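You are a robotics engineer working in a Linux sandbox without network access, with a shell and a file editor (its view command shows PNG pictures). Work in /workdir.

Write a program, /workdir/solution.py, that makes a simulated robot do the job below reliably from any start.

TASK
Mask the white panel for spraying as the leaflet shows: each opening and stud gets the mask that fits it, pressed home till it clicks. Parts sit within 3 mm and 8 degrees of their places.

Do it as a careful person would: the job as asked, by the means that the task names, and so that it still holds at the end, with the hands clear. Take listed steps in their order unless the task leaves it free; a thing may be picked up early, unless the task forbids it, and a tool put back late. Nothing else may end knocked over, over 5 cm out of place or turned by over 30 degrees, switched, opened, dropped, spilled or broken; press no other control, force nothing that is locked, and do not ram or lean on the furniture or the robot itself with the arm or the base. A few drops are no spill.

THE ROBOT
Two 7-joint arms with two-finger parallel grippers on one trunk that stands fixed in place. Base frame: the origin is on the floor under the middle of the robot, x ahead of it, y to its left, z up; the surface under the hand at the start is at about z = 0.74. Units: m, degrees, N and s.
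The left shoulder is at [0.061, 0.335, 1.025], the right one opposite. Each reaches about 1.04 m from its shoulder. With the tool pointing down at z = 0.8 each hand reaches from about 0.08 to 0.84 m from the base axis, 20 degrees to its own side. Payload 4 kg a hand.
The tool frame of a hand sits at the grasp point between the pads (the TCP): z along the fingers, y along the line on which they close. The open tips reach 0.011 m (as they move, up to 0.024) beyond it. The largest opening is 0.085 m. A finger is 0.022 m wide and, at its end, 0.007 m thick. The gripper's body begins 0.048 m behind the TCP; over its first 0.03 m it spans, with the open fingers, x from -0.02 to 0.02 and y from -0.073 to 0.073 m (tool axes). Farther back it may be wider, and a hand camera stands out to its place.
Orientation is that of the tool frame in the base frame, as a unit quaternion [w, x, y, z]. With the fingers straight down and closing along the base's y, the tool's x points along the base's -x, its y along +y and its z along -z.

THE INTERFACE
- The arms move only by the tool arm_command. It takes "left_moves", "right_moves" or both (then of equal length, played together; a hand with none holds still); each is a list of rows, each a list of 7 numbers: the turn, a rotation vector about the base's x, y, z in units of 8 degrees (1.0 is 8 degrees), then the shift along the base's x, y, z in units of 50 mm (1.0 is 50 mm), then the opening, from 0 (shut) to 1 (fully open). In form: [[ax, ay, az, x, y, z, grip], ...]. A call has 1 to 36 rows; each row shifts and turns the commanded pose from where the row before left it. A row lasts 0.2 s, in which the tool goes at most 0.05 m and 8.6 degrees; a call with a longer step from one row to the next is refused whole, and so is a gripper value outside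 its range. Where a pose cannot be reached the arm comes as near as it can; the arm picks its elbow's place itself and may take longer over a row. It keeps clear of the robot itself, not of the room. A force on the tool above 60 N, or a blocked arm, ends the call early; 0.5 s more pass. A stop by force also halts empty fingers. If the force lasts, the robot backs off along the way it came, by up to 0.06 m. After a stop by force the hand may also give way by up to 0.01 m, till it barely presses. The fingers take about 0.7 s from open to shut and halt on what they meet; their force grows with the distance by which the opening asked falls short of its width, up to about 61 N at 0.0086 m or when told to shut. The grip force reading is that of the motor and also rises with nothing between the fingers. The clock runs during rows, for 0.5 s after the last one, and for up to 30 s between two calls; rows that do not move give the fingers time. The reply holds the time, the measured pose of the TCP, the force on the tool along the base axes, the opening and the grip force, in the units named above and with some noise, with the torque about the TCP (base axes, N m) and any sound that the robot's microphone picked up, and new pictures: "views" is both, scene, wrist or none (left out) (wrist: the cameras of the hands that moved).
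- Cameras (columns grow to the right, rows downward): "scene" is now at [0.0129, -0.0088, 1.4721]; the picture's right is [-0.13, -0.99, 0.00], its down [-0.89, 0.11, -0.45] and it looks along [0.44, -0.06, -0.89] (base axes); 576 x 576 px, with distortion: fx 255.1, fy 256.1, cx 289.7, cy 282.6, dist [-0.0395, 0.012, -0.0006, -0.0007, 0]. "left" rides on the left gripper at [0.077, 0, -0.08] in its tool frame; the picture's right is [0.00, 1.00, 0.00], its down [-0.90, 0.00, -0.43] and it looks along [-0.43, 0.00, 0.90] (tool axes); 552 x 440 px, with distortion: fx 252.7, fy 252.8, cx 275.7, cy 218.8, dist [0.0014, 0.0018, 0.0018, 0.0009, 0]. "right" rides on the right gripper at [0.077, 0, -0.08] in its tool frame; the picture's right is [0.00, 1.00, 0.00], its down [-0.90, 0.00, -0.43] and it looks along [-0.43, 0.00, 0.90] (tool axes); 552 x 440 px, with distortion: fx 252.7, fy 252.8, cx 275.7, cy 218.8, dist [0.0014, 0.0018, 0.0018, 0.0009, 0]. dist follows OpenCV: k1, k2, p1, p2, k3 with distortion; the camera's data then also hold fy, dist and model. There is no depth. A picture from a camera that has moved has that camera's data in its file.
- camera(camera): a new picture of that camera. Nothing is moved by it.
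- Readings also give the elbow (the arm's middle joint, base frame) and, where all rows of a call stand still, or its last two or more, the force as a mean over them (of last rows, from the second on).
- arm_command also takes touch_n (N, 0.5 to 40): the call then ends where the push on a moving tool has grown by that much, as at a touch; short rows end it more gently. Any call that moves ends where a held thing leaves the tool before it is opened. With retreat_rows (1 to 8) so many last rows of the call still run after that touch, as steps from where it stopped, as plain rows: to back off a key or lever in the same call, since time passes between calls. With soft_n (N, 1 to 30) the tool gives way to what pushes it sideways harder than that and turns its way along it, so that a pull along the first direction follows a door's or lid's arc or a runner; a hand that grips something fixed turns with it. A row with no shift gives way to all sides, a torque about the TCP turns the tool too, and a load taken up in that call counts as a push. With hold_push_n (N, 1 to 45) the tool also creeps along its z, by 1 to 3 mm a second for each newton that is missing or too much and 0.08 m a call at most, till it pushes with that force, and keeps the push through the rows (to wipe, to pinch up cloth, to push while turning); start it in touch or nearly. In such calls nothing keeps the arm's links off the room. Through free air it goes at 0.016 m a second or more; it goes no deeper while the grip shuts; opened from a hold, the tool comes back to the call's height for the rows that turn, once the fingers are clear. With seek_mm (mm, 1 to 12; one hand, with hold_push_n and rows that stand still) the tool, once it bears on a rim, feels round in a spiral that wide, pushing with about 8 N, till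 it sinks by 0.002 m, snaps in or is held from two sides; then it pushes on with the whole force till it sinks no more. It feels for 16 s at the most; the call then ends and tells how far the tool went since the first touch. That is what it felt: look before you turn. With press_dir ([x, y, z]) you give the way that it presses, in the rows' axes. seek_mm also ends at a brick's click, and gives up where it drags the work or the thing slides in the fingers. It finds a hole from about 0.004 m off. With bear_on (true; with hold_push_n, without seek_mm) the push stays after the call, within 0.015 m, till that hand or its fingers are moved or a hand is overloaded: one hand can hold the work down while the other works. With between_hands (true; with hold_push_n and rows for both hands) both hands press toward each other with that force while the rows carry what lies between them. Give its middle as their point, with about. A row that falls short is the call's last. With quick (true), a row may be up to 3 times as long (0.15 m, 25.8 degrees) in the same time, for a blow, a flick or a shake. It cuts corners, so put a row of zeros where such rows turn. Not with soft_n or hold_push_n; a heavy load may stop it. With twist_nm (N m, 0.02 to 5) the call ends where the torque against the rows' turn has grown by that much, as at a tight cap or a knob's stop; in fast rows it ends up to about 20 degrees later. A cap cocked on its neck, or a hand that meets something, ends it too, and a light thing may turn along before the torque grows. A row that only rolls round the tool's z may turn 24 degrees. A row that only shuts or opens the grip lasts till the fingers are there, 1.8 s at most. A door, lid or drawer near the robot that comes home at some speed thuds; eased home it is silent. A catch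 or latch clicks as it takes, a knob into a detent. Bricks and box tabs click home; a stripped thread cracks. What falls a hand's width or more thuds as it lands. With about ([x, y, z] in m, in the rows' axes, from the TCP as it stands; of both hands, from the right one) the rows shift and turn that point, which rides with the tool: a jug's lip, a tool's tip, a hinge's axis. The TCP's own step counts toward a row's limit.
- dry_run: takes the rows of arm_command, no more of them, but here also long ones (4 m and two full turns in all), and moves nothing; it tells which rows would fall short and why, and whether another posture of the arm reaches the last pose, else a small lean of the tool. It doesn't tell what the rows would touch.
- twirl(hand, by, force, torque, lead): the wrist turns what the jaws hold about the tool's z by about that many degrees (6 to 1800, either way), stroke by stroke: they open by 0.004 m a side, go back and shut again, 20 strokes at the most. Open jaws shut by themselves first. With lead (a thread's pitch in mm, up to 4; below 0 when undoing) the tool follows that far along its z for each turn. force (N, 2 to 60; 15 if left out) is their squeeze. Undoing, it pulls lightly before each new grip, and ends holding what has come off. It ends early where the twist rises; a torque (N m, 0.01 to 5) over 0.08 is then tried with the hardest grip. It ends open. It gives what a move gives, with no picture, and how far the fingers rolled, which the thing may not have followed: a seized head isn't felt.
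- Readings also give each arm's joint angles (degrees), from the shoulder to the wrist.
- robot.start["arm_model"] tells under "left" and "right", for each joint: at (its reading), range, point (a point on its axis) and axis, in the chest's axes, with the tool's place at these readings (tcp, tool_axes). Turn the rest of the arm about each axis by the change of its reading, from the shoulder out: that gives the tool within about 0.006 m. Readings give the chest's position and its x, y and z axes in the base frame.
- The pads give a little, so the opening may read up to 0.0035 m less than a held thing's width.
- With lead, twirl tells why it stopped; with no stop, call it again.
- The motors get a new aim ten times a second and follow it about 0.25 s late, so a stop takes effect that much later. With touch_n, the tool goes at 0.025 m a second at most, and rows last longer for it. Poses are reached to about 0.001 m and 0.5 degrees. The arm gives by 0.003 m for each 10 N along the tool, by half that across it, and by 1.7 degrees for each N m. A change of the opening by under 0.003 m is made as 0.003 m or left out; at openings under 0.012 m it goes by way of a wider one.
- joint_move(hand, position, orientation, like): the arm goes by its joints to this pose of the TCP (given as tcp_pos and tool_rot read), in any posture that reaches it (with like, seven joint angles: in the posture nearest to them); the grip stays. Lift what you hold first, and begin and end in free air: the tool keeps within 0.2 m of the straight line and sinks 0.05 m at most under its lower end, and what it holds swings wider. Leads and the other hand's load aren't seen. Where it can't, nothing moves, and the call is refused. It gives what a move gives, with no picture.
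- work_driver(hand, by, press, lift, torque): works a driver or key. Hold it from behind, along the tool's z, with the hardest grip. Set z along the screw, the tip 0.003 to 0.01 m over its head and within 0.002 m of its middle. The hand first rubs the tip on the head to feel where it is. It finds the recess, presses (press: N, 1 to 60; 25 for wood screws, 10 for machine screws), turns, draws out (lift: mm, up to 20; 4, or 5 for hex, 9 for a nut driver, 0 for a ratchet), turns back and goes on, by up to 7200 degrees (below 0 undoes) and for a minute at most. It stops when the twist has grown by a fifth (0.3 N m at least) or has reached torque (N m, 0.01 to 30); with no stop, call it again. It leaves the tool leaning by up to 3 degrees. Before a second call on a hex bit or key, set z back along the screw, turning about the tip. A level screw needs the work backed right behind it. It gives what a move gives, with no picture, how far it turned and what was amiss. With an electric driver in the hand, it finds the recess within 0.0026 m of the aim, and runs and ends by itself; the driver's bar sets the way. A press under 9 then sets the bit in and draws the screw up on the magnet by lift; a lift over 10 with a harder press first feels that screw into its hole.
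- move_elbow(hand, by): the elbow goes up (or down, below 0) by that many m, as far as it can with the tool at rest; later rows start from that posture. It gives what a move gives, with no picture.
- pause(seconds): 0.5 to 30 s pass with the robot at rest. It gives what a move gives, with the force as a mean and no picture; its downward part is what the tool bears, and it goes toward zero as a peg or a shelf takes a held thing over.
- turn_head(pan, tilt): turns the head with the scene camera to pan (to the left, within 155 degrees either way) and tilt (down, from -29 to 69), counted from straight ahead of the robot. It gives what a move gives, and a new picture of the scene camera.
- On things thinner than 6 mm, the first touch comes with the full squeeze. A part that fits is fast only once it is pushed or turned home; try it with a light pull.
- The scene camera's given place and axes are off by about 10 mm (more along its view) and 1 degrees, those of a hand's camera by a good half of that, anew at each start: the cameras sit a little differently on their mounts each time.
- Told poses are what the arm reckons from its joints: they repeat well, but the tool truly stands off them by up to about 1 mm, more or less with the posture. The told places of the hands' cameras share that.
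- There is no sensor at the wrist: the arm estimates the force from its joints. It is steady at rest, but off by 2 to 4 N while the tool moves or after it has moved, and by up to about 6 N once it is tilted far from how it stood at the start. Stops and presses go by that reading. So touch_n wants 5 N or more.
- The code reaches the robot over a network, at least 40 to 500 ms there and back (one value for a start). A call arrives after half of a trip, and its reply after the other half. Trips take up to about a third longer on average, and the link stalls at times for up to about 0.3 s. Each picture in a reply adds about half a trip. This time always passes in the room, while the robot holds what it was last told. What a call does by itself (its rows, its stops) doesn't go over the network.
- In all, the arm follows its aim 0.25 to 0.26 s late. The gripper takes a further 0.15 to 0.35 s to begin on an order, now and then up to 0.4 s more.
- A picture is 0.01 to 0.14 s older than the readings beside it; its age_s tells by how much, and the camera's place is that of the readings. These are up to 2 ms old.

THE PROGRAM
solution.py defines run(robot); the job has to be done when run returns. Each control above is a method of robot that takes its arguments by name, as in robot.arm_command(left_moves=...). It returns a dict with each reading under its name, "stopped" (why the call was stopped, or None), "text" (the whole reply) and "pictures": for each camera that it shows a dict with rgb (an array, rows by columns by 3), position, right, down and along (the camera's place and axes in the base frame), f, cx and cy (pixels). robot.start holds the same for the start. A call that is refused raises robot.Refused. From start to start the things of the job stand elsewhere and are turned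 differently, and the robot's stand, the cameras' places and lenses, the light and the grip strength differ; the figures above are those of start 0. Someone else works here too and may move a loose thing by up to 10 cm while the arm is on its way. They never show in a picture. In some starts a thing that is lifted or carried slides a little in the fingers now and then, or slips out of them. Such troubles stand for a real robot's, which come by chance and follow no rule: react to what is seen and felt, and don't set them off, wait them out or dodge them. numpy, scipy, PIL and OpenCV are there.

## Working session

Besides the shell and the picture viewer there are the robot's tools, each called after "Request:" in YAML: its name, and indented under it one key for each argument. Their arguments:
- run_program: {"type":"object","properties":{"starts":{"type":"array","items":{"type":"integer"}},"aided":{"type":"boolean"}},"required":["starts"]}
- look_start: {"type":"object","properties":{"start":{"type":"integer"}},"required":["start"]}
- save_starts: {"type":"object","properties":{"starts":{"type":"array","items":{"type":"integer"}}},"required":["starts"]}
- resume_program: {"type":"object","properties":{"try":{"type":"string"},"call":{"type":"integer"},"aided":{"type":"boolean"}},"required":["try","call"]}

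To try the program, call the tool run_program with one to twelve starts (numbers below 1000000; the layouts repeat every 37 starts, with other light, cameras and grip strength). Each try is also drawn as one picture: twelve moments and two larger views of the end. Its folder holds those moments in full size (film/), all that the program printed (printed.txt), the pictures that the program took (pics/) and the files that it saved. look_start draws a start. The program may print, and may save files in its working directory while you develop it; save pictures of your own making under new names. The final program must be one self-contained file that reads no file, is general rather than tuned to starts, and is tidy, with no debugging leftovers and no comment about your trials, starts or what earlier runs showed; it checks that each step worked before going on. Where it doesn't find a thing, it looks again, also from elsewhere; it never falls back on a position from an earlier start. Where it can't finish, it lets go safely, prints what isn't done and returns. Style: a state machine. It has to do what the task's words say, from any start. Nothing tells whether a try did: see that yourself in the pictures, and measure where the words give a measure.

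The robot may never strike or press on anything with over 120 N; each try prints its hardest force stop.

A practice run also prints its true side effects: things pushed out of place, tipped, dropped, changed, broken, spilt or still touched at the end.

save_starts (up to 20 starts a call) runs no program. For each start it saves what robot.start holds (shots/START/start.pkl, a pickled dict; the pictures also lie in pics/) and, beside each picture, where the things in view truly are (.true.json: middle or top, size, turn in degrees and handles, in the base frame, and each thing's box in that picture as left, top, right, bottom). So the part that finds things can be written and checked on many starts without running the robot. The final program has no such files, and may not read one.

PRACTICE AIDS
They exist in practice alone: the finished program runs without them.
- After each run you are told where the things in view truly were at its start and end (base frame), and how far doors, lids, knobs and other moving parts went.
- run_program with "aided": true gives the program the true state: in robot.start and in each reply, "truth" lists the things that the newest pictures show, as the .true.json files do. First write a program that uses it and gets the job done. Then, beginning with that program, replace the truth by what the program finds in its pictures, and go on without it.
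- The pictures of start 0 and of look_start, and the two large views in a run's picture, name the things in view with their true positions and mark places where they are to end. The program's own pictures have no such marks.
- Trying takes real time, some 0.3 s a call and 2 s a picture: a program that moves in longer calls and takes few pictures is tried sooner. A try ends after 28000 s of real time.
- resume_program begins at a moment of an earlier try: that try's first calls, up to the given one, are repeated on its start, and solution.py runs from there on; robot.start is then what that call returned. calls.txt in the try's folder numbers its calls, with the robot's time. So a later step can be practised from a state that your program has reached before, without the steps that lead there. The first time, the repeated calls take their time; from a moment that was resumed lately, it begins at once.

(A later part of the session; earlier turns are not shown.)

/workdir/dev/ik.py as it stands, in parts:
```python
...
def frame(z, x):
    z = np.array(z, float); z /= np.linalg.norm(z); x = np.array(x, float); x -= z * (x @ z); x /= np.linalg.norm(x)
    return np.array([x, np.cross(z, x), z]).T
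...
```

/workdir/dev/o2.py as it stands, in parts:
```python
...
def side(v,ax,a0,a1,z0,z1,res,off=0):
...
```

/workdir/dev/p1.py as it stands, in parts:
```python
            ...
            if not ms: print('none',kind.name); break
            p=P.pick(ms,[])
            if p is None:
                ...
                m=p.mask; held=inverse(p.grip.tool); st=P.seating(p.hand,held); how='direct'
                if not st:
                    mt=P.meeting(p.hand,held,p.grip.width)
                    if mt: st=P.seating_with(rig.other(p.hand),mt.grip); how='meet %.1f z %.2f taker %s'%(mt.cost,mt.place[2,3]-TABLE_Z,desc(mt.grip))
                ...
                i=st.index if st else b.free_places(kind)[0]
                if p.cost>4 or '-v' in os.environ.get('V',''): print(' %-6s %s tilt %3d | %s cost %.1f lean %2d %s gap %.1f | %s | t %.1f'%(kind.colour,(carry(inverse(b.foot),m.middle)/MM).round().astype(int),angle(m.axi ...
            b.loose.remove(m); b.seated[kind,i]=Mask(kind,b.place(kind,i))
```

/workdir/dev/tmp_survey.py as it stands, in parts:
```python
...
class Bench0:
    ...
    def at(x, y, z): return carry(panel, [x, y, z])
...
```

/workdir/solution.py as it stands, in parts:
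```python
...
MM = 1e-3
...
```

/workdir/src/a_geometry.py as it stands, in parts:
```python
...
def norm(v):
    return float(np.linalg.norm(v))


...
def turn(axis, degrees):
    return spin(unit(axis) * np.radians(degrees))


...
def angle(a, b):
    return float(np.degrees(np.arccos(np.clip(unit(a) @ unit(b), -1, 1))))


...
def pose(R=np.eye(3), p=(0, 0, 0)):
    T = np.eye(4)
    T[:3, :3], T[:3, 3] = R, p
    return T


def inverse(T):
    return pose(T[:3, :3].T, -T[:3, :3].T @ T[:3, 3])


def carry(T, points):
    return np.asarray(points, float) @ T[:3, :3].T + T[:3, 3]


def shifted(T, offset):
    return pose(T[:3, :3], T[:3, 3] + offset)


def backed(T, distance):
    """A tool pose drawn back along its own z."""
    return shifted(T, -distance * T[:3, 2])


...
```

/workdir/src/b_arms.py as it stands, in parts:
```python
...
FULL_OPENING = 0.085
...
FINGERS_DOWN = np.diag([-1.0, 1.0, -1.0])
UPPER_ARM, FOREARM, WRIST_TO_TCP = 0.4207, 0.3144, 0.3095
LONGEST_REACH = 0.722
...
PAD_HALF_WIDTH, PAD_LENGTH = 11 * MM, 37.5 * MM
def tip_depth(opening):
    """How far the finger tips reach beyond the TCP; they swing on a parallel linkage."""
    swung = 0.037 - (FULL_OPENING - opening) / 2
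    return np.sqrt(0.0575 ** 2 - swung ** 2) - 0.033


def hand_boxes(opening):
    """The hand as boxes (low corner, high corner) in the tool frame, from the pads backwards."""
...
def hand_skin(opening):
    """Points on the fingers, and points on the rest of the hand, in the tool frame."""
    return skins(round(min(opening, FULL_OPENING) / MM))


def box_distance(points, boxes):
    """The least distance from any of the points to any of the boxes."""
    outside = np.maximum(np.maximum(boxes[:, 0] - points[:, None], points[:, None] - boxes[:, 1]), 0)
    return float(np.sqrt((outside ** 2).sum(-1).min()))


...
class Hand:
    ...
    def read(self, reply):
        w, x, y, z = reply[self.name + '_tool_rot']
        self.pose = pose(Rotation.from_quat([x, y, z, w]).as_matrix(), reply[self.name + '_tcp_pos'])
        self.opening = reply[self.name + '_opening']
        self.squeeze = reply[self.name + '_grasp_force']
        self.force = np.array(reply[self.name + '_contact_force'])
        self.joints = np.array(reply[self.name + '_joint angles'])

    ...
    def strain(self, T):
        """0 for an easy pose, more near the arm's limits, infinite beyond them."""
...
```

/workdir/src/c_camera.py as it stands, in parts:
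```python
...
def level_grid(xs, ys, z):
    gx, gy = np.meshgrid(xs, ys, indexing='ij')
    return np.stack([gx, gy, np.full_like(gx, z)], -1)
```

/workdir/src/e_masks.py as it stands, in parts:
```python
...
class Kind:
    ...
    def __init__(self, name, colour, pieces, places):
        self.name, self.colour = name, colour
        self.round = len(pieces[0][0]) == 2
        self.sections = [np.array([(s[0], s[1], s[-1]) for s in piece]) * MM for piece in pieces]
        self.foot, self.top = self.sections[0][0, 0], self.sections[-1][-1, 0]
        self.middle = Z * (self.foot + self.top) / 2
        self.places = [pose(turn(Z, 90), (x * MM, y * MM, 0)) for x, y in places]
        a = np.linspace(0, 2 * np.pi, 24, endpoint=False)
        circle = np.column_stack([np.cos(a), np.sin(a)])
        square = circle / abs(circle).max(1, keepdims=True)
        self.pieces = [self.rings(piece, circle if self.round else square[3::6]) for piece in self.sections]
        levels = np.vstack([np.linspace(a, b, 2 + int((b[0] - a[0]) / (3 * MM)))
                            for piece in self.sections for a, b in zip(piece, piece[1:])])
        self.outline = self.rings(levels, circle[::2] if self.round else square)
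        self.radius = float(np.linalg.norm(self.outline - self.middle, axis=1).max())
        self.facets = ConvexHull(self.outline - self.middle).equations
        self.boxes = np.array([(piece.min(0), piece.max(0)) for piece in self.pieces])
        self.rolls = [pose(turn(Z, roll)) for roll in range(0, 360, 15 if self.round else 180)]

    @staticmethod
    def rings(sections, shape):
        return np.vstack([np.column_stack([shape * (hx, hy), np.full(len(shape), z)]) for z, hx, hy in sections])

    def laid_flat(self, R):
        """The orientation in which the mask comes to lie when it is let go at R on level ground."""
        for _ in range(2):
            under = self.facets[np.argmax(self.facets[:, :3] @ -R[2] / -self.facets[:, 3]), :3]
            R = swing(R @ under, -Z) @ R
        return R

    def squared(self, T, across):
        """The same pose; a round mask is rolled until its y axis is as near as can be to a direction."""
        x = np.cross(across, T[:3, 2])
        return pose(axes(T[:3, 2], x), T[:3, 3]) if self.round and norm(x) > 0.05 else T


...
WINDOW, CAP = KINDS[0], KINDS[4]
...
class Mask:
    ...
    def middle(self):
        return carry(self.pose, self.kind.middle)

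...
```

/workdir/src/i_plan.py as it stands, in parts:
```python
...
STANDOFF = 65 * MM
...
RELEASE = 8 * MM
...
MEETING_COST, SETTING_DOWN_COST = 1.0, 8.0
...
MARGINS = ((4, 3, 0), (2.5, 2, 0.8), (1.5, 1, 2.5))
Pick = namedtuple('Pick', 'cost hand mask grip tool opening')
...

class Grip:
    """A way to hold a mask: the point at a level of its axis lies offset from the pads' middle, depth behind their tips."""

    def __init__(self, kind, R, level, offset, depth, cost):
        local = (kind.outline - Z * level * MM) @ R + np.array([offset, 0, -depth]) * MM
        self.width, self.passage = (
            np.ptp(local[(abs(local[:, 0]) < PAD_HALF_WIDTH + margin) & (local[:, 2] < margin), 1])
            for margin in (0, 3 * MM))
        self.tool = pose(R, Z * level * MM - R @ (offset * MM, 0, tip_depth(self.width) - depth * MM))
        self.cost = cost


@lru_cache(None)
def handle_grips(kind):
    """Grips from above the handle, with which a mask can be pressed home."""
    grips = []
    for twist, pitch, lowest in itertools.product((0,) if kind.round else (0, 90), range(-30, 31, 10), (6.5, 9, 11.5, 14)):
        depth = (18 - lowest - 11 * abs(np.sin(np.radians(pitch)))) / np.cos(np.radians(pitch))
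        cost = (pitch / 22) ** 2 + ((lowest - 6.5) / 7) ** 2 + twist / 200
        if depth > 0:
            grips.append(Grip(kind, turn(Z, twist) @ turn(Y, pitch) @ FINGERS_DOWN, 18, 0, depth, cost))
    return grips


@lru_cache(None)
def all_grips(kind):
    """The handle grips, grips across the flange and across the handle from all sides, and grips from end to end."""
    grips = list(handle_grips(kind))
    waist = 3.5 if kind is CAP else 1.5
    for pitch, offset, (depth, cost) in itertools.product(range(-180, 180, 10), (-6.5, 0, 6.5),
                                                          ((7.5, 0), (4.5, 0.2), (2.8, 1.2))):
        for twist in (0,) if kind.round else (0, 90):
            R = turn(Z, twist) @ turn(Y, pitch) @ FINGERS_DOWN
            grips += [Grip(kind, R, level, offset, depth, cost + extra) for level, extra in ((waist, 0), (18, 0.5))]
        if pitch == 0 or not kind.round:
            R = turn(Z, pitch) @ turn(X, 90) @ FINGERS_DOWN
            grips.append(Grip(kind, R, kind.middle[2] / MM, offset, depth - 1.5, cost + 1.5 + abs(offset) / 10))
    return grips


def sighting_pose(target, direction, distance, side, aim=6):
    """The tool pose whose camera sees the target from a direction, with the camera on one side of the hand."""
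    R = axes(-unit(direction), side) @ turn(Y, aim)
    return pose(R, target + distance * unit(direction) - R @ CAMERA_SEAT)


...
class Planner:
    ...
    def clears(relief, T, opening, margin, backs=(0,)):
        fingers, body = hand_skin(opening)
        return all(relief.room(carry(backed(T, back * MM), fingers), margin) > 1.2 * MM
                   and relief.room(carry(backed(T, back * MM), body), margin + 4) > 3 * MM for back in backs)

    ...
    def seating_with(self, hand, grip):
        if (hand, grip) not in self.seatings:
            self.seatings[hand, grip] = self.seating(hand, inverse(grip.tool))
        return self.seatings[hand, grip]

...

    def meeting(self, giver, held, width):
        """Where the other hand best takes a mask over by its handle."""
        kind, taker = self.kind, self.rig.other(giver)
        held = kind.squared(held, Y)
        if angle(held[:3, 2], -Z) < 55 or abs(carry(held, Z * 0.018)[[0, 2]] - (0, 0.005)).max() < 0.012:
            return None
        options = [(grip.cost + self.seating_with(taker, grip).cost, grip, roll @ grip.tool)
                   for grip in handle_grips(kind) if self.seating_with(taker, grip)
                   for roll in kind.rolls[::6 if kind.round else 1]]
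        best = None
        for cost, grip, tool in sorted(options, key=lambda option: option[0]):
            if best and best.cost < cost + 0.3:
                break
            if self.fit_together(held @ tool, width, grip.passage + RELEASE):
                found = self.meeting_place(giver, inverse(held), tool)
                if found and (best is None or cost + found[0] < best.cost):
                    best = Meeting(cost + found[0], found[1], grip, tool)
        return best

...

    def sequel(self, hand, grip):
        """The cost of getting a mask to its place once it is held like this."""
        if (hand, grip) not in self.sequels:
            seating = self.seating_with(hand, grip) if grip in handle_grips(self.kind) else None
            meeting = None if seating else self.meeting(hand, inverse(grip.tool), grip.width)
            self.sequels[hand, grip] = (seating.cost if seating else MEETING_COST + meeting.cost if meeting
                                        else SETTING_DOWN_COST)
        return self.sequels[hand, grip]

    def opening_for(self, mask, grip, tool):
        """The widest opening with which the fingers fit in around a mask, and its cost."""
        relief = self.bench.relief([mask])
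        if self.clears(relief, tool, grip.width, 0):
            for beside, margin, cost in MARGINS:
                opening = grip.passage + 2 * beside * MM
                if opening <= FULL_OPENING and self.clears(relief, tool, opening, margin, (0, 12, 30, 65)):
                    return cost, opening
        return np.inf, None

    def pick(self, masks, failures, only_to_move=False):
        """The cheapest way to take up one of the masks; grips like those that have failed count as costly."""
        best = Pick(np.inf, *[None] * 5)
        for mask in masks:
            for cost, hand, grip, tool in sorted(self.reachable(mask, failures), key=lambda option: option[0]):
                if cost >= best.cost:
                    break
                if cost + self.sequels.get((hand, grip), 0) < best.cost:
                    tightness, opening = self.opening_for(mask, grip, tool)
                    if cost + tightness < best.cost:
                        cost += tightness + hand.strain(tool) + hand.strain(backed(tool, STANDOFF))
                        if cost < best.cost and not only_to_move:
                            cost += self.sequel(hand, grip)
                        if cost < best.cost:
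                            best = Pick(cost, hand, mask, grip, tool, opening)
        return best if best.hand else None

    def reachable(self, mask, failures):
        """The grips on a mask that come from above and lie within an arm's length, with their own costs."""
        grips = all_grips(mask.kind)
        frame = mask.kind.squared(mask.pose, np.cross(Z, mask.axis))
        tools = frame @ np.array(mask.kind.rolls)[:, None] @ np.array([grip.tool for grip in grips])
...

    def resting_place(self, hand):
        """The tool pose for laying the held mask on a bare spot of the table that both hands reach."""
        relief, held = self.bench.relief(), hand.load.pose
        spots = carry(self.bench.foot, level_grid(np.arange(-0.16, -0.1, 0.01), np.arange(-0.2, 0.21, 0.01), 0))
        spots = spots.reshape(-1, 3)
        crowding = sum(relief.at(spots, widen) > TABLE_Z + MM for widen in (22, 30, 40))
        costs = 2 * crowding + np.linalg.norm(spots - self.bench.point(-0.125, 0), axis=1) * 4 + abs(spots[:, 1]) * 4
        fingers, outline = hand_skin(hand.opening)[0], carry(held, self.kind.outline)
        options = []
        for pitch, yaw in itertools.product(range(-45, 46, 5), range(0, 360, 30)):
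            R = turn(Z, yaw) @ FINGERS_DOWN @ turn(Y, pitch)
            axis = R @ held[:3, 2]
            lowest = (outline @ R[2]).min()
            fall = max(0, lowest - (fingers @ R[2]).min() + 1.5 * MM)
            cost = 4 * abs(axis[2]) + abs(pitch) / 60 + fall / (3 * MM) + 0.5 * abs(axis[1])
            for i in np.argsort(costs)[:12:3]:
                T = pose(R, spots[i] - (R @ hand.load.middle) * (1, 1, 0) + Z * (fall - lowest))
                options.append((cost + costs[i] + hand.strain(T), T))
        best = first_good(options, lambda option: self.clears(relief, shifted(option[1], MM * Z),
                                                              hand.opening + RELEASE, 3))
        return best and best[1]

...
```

View /tmp/m2.png

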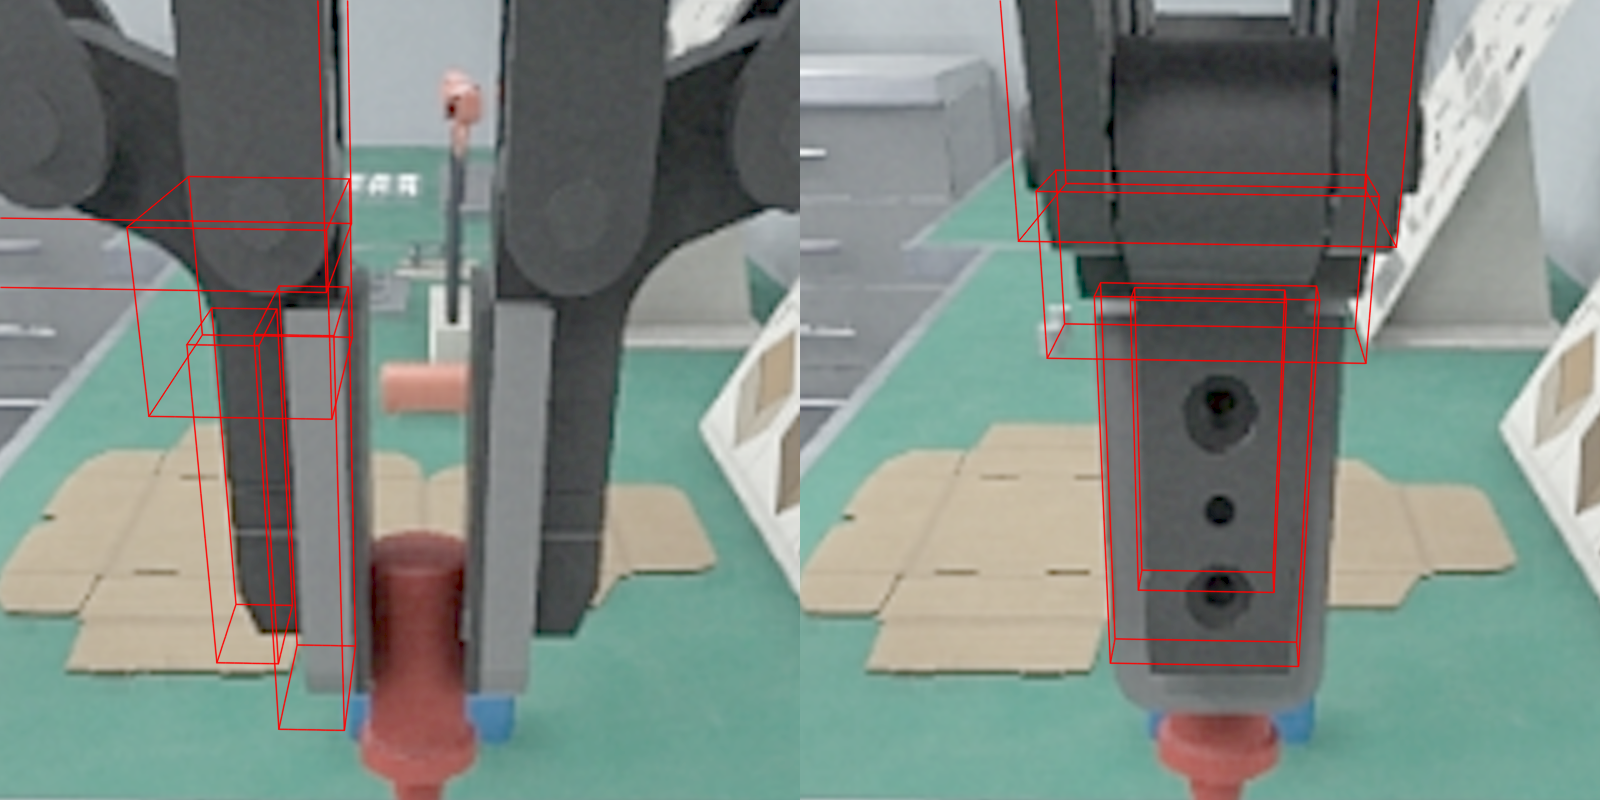

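```bash
cd /workdir && python3 - <<'EOF'
p='/workdir/src/i_plan.py'
s=open(p).read()
a=s.index('class Grip:'); b=s.index('def sighting_pose')
s=s[:a]+'''class Grip:
    """A way to hold a mask: the tool's pose in the mask's frame, the width held, and the width to be passed."""

    def __init__(self, tool, width, passage, cost):
        self.tool, self.width, self.passage, self.cost = tool, width, passage, cost


def extremes(local, margin):
    """The outermost points between the pads, grown by a margin; points are given from the middle of the tips."""
    between = (abs(local[..., 0]) < PAD_HALF_WIDTH + margin) & (local[..., 2] < margin)
    return np.where(between, local[..., 1], 1).min(-1), np.where(between, local[..., 1], -1).max(-1)


def axial_grip(kind, R, level, offset, depth, cost):
    """The grip in which a level of the mask's axis lies offset from the pads' middle and depth behind their tips."""
    local = (kind.outline - Z * level * MM) @ R + np.array([offset, 0, -depth]) * MM
    width, passage = (2 * extremes(local, margin)[1] for margin in (0, 3 * MM))
    return Grip(pose(R, Z * level * MM - R @ (offset * MM, 0, tip_depth(width) - depth * MM)), width, passage, cost)


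@lru_cache(None)
def handle_grips(kind):
    """Grips from above the handle, with which a mask can be pressed home."""
    grips = []
    for twist, pitch, lowest in itertools.product(kind.twists, range(-30, 31, 10), (6.5, 9, 11.5, 14)):
        depth = (18 - lowest - 11 * abs(np.sin(np.radians(pitch)))) / np.cos(np.radians(pitch))
        cost = (pitch / 22) ** 2 + ((lowest - 6.5) / 7) ** 2 + twist / 200
        if depth > 0:
            grips.append(axial_grip(kind, turn(Z, twist) @ turn(Y, pitch) @ FINGERS_DOWN, 18, 0, depth, cost))
    return grips


@lru_cache(None)
def foot_grips(kind):
    """Grips across the flange, or a cap's open end, that leave the handle to the other hand."""
    grips = []
    for twist, pitch, (depth, cost) in itertools.product(kind.twists, range(-180, 180, 10),
                                                         ((7.5, 0), (4.5, 0.2), (2.8, 1.2))):
        R = turn(Z, twist) @ turn(Y, pitch) @ FINGERS_DOWN
        if abs(pitch) >= 60:
            offset = 6.5 * np.sign(pitch) * (abs(pitch) < 170)
            grips.append(axial_grip(kind, R, 3.5 if kind is CAP else 1.5, offset, depth, cost))
    return grips


def pinches(mask):
    """Grips from above, at any angle to the mask, that meet it at two opposite spots well inside the pads."""
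    kind, grips = mask.kind, []
    tips = level_grid(np.arange(-10, 11, 2.5) * MM, [0], 0) + Z * np.arange(-10, 6, 1.5)[:, None] * MM
    tips = tips.reshape(-1, 3)
    for yaw, pitch, roll in itertools.product(range(0, 180, 10), range(-36, 37, 12), (0, -10, 10)):
        R = mask.pose[:3, :3].T @ turn(Z, yaw) @ FINGERS_DOWN @ turn(Y, pitch) @ turn(X, roll)
        local = (kind.outline - kind.middle) @ R - tips[:, None]
        (low, high), (outer_low, outer_high), passed = (extremes(local, margin * MM) for margin in (-1.5, 1.5, 3))
        for i in np.nonzero((low - outer_low < MM) & (outer_high - high < MM) & (high - low > 8 * MM))[0]:
            inside = local[i, (abs(local[i, :, 0]) < PAD_HALF_WIDTH) & (local[i, :, 2] < 0)]
            a, b = (inside[abs(inside[:, 1] - side[i]) < 0.6 * MM][:, ::2] for side in (low, high))
            width, centre = high[i] - low[i], (high[i] + low[i]) / 2
            skew = np.linalg.norm(a[:, None] - b, axis=-1).min() / width
            if skew < 0.36:
                bite = min(-a[:, 1].min(), -b[:, 1].min())
                cost = 5 * skew + max(0, 2 - bite / (2 * MM)) + abs(tips[i, 0]) / (12 * MM) + width / 0.04
                passage = 2 * max(passed[1][i] - centre, centre - passed[0][i])
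                tool = pose(R, kind.middle + R @ (tips[i] + (0, centre, -tip_depth(width))))
                grips += [Grip(tool @ pose(turn(Z, half)), width, passage, cost) for half in (0, 180)]
    return grips


'''+s[b:]
a=s.index('    @staticmethod\n    def fit_together'); b=s.index('    def meeting(self')
s=s[:a]+'''    @staticmethod
    def fit_together(relative, width, grip, least=2.2 * MM):
        """Whether a taker at this pose in the giver's frame can come, and the giver can go, without their touching."""
        wide = grip.passage + RELEASE
        for giver_back, giver_opening, taker_back, taker_opening in (
                (0, width, 0, grip.width), (0, width, 0, wide), (0, width + RELEASE, 0, grip.width),
                (0, width, 0.02, wide), (0.015, width + RELEASE, 0, grip.width)):
            T, boxes = shifted(backed(relative, taker_back), Z * giver_back), hand_boxes(giver_opening)
            fingers, body = hand_skin(taker_opening)
            if box_distance(carry(T, fingers), boxes) < least or box_distance(carry(T, body), boxes) < 3 * least:
                return False
        return True

'''+s[b:]
s=s.replace("self.fit_together(held @ tool, width, grip.passage + RELEASE)","self.fit_together(held @ tool, width, grip)")
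s=s.replace("if angle(held[:3, 2], -Z) < 55 or abs(carry(held, Z * 0.018)[[0, 2]] - (0, 0.005)).max() < 0.012:","if angle(held[:3, 2], -Z) < 55 or abs(held[1, 2]) > 0.3:")
a=s.index('    def sequel(self'); b=s.index('    def resting_place')
s=s[:a]+'''    def sequel(self, hand, grip):
        """The cost of getting a mask to its place once it is held like this."""
        if (hand, grip) not in self.sequels:
            if grip in handle_grips(self.kind):
                way, extra = self.seating_with(hand, grip), 0
            else:
                way, extra = self.meeting(hand, inverse(grip.tool), grip.width), MEETING_COST
            self.sequels[hand, grip] = way.cost + extra if way else SETTING_DOWN_COST
        return self.sequels[hand, grip]

    def opening_for(self, mask, grip, tool):
        """The widest opening with which the fingers fit in around a mask, after its cost."""
        relief = self.bench.relief([mask])
        if self.clears(relief, tool, grip.width, 0):
            for beside, margin, cost in MARGINS:
                opening = grip.passage + 2 * beside * MM
                if opening <= FULL_OPENING and self.clears(relief, tool, opening, margin, (0, 12, 30, 65)):
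                    return cost, opening
        return np.inf, None

    def pick(self, masks, failures, only_to_move=False):
        """The cheapest way to take up one of the masks, for its place or only to move it elsewhere."""
        best = Pick(SETTING_DOWN_COST + 12 * only_to_move, *[None] * 5)
        for mask in masks:
            for cost, hand, grip, tool in self.reachable(mask, failures, only_to_move):
                if cost >= best.cost:
                    break
                if cost + self.sequels.get((hand, grip), 0) < best.cost:
                    tightness, opening = self.opening_for(mask, grip, tool)
                    cost += tightness
                    if cost < best.cost:
                        cost += hand.strain(tool) + hand.strain(backed(tool, STANDOFF))
                    if cost < best.cost and not only_to_move:
                        cost += self.sequel(hand, grip)
                    if cost < best.cost:
                        best = Pick(cost, hand, mask, grip, tool, opening)
        return best if best.hand else None

    def reachable(self, mask, failures, only_to_move):
        """Grips on a mask that are worth a closer look, the cheapest first; those like failed ones cost more."""
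        kind = mask.kind
        if only_to_move:
            grips, frames = pinches(mask), mask.pose[None]
        else:
            grips = handle_grips(kind) + foot_grips(kind)
            frames = kind.squared(mask.pose, np.cross(Z, mask.axis)) @ np.array(kind.rolls)
        tools = frames[:, None] @ np.array([grip.tool for grip in grips]).reshape(-1, 4, 4)
        leans = np.degrees(np.arccos(np.clip(-tools[..., 2, 2], -1, 1)))
        costs = np.array([grip.cost for grip in grips]) + (leans / 30) ** 2 + 3 * abs(tools[..., 2, 1])
        corners = np.array([finger_corners(grip.passage + 3 * MM) for grip in grips]).reshape(-1, 16, 3)
        corners = corners @ tools[..., :3, :3].swapaxes(-1, -2) + tools[..., None, :3, 3]
        free = (leans < 47) & (corners[..., 2] > self.bench.relief([mask]).at(corners)).all(-1)
        options = []
        for hand in self.rig.hands:
            stretch = np.linalg.norm(tools[..., :3, 3] - WRIST_TO_TCP * tools[..., :3, 2] - hand.shoulder, axis=-1)
            total = costs + max(0, -hand.side * mask.middle[1] - 0.05) / 0.08
            for failed in failures:
                if failed.hand is hand and norm(failed.mask.middle - mask.middle) < 0.02:
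                    total = total + 2 * (np.einsum('...ij,ij', tools[..., :3, :3], failed.tool[:3, :3]) > 2.85)
            within = free & (stretch < LONGEST_REACH) & (hand.side * mask.middle[1] > -0.22)
            options += [(total[i, j], hand, grips[j], tools[i, j]) for i, j in np.argwhere(within)]
        return sorted(options, key=lambda option: option[0])

'''+s[b:]
open(p,'w').write(s)
def sub(path, old, new, count=1):
    s=open(path).read()
    assert old in s, (path, old)
    open(path,'w').write(s.replace(old,new,count))
sub('src/e_masks.py','''        self.rolls = [''','''        self.twists = (0,) if self.round else (0, 90)
        self.rolls = [''')
sub('src/b_arms.py','''def box_distance(''','''def finger_corners(opening):
    """The corners of the pads' and their brackets' ends, in the tool frame."""
    y, tip = opening / 2, tip_depth(min(opening, FULL_OPENING))
    ends = ((11 * MM, y, tip), (11 * MM, y + 7 * MM, tip), (8 * MM, y + 13.5 * MM, tip - 6 * MM), (0, y + 4 * MM, tip))
    return [(a * x, b * y, z) for x, y, z in ends for a in (1, -1) for b in (1, -1)]


def box_distance(''')
sub('dev/p1.py',"p=P.pick(ms,[])","p=P.pick(ms,[]); mv=p is None\n            if mv: p=P.pick(ms,[],True)")
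sub('dev/p1.py',"                if not st:\n","                if mv: how='MOVE gripcost %.1f'%p.grip.cost; st=None\n                elif not st:\n")
sub('dev/p1.py',"if p.cost>4 or","if p.cost>4 or mv or")
EOF
(python3 dev/p1.py 0 1 3 4 5 6 > /tmp/a.txt & python3 dev/p1.py 2 8 10 14 15 16 > /tmp/b.txt; wait; cat /tmp/a.txt /tmp/b.txt | sed 's/clutter.*//')
```

```text
== start 0 [ 0.624 -0.1  ] 13 
 purple [-52 300   8] tilt  96 | l cost 1.2 lean  0 pitch -96 w 35 gap 4.0 | MOVE gripcost 1.2 | t 1.4 
 blue   [-144 -198   10] tilt 100 | r cost 1.1 lean  0 pitch -100 w 21 gap 4.0 | MOVE gripcost 1.1 | t 1.0 
== start 1 [0.624 0.001] 13 
 blue   [ -91 -127   11] tilt 100 | r cost 5.2 lean 25 pitch -80 w 21 gap 2.5 | meet 0.4 z 0.10 taker pitch -9 w 13 | t 0.5 
 yellow [-132 -291    8] tilt  90 | r cost 0.8 lean  0 pitch -90 w 26 E2E gap 4.0 | MOVE gripcost 0.8 | t 0.8 0.0
 red    [-120  292    8] tilt  91 | l cost 2.1 lean  0 pitch -91 w 27 gap 4.0 | MOVE gripcost 2.1 | t 2.1 
 red    [-88  99   8] tilt  91 | l cost 3.0 lean  9 pitch 82 w 25 E2E gap 4.0 | MOVE gripcost 2.4 | t 1.4 
 red    [-86  62   8] tilt  91 | l cost 1.7 lean  0 pitch 91 w 34 E2E gap 4.0 | MOVE gripcost 1.7 | t 0.7 
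== start 3 [0.574 0.05 ] 13 
 yellow [  59 -303    7] tilt  89 | r cost 4.1 lean  0 pitch -90 w 13 gap 1.5 | meet 0.4 z 0.10 taker pitch -9 w 13 | t 0.4 0.2
 red    [-101  -87    8] tilt  91 | l cost 0.9 lean  0 pitch 91 w 34 E2E gap 4.0 | MOVE gripcost 0.9 | t 1.4 
 red    [-94 299   8] tilt  91 | l cost 1.4 lean  0 pitch -91 w 34 E2E gap 4.0 | MOVE gripcost 1.4 | t 0.7 
== start 4 [ 0.725 -0.05 ] 13 
 purple [-94  24   8] tilt  96 | l cost 1.7 lean  9 pitch -97 w 32 gap 4.0 | MOVE gripcost 1.0 | t 1.4 
 blue   [ -87 -306   10] tilt 100 | r cost 4.6 lean 25 pitch -80 w 21 gap 4.0 | meet 1.0 z 0.10 taker pitch -9 w 13 | t 0.4 
 yellow [-98 -27   7] tilt  90 | r cost 0.7 lean  0 pitch -90 w 26 E2E gap 4.0 | MOVE gripcost 0.7 | t 1.6 0.2
 yellow [  95 -251    7] tilt  89 | r cost 1.1 lean 11 pitch 91 w 25 E2E gap 4.0 | MOVE gripcost 0.9 | t 0.8 0.2
== start 5 [0.575 0.001] 13 
 yellow [  37 -148    7] tilt  89 | r cost 1.0 lean  0 pitch 89 w 25 E2E gap 4.0 | MOVE gripcost 1.0 | t 1.6 0.1
 yellow [ -38 -158    7] tilt  90 | r cost 1.3 lean 11 pitch -89 w 24 E2E gap 4.0 | MOVE gripcost 1.1 | t 0.8 0.0
 red    [-96 110   7] tilt  91 | l cost 1.4 lean  0 pitch 91 w 34 E2E gap 4.0 | MOVE gripcost 1.4 | t 2.1 
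 red    [-92 -32   7] tilt  91 | l cost 1.8 lean  0 pitch 91 w 34 E2E gap 4.0 | MOVE gripcost 1.8 | t 1.4 
 red    [ 91 206   7] tilt  91 | l cost 2.7 lean  0 pitch 91 w 33 gap 4.0 | MOVE gripcost 2.7 | t 0.8 
== start 6 [0.575 0.   ] 13 
 blue   [ 85 -69  10] tilt 100 | r cost 1.4 lean  0 pitch 100 w 35 E2E gap 4.0 | MOVE gripcost 1.4 | t 0.9 
 yellow [  81 -293    7] tilt  89 | r cost 0.8 lean  0 pitch 89 w 24 E2E gap 4.0 | MOVE gripcost 0.8 | t 0.8 0.0
 red    [-83 290   7] tilt  91 | l cost 1.5 lean  0 pitch -91 w 34 E2E gap 4.0 | MOVE gripcost 1.5 | t 0.7 
== start 2 [ 0.575 -0.099] 13 
 purple [ 36 296   8] tilt  96 | l cost 1.5 lean 11 pitch -97 w 31 E2E gap 4.0 | MOVE gripcost 1.4 | t 1.4 
 yellow [  54 -292    7] tilt  89 | r cost 1.1 lean 12 pitch -90 w 24 E2E gap 4.0 | MOVE gripcost 0.9 | t 0.9 0.2
 red    [-92 125   7] tilt  91 | l cost 1.5 lean 24 pitch 67 w 13 gap 4.0 | MOVE gripcost 0.8 | t 0.7 
== start 8 [0.625 0.   ] 13 
 purple [ 19 303   8] tilt  96 | l cost 1.1 lean  0 pitch 96 w 37 gap 4.0 | MOVE gripcost 1.1 | t 1.5 
 yellow [-110 -197   20] tilt  90 | r cost 0.8 lean  0 pitch 90 w 24 E2E gap 4.0 | MOVE gripcost 0.8 | t 0.8 0.0
 red    [ 45 204  13] tilt  61 | l cost 0.9 lean  0 pitch 61 w 13 gap 4.0 | MOVE gripcost 0.9 | t 2.0 
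 red    [-26 158   7] tilt  91 | l cost 1.2 lean  0 pitch 91 w 34 E2E gap 4.0 | MOVE gripcost 1.2 | t 1.4 
 red    [ 31 139   7] tilt  91 | l cost 1.7 lean  0 pitch 91 w 33 E2E gap 4.0 | MOVE gripcost 1.7 | t 0.7 
== start 10 [ 0.575 -0.1  ] 13 
 purple [-156  206    8] tilt  96 | l cost 4.3 lean  3 pitch 100 w 31 gap 1.5 | meet 0.5 z 0.10 taker pitch 0 w 11 | t 0.8 
 yellow [ 100 -202    9] tilt 105 | r cost 1.1 lean 11 pitch -93 w 14 gap 4.0 | MOVE gripcost 0.9 | t 0.7 0.1
 red    [-92  47   8] tilt  91 | r cost 1.7 lean  0 pitch 91 w 34 E2E gap 4.0 | MOVE gripcost 1.7 | t 0.7 
== start 14 [ 0.624 -0.1  ] 13 
 red    [-97 -31   7] tilt  91 | r cost 0.8 lean  0 pitch -91 w 14 gap 4.0 | MOVE gripcost 0.8 | t 0.7 
== start 15 [ 0.676 -0.1  ] 13 
 purple [-56 296  11] tilt 114 | l cost 0.9 lean  0 pitch -114 w 31 gap 4.0 | MOVE gripcost 0.9 | t 1.1 
 blue   [ -61 -154    9] tilt 100 | r cost 1.0 lean  0 pitch 100 w 34 E2E gap 4.0 | MOVE gripcost 1.0 | t 1.7 
 blue   [96 58  9] tilt 100 | r cost 3.2 lean 15 pitch 115 w 18 gap 2.5 | MOVE gripcost 1.6 | t 0.9 
 red    [-88   1   7] tilt  91 | r cost 1.2 lean  0 pitch 91 w 34 E2E gap 4.0 | MOVE gripcost 1.2 | t 0.7 
== start 16 [ 0.726 -0.   ] 13 
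 purple [-81 144   8] tilt  96 | l cost 1.7 lean 11 pitch -108 w 31 gap 4.0 | MOVE gripcost 1.5 | t 1.3 
 red    [-38 159   7] tilt  91 | l cost 1.3 lean  0 pitch 91 w 34 E2E gap 4.0 | MOVE gripcost 1.3 | t 0.7 
```

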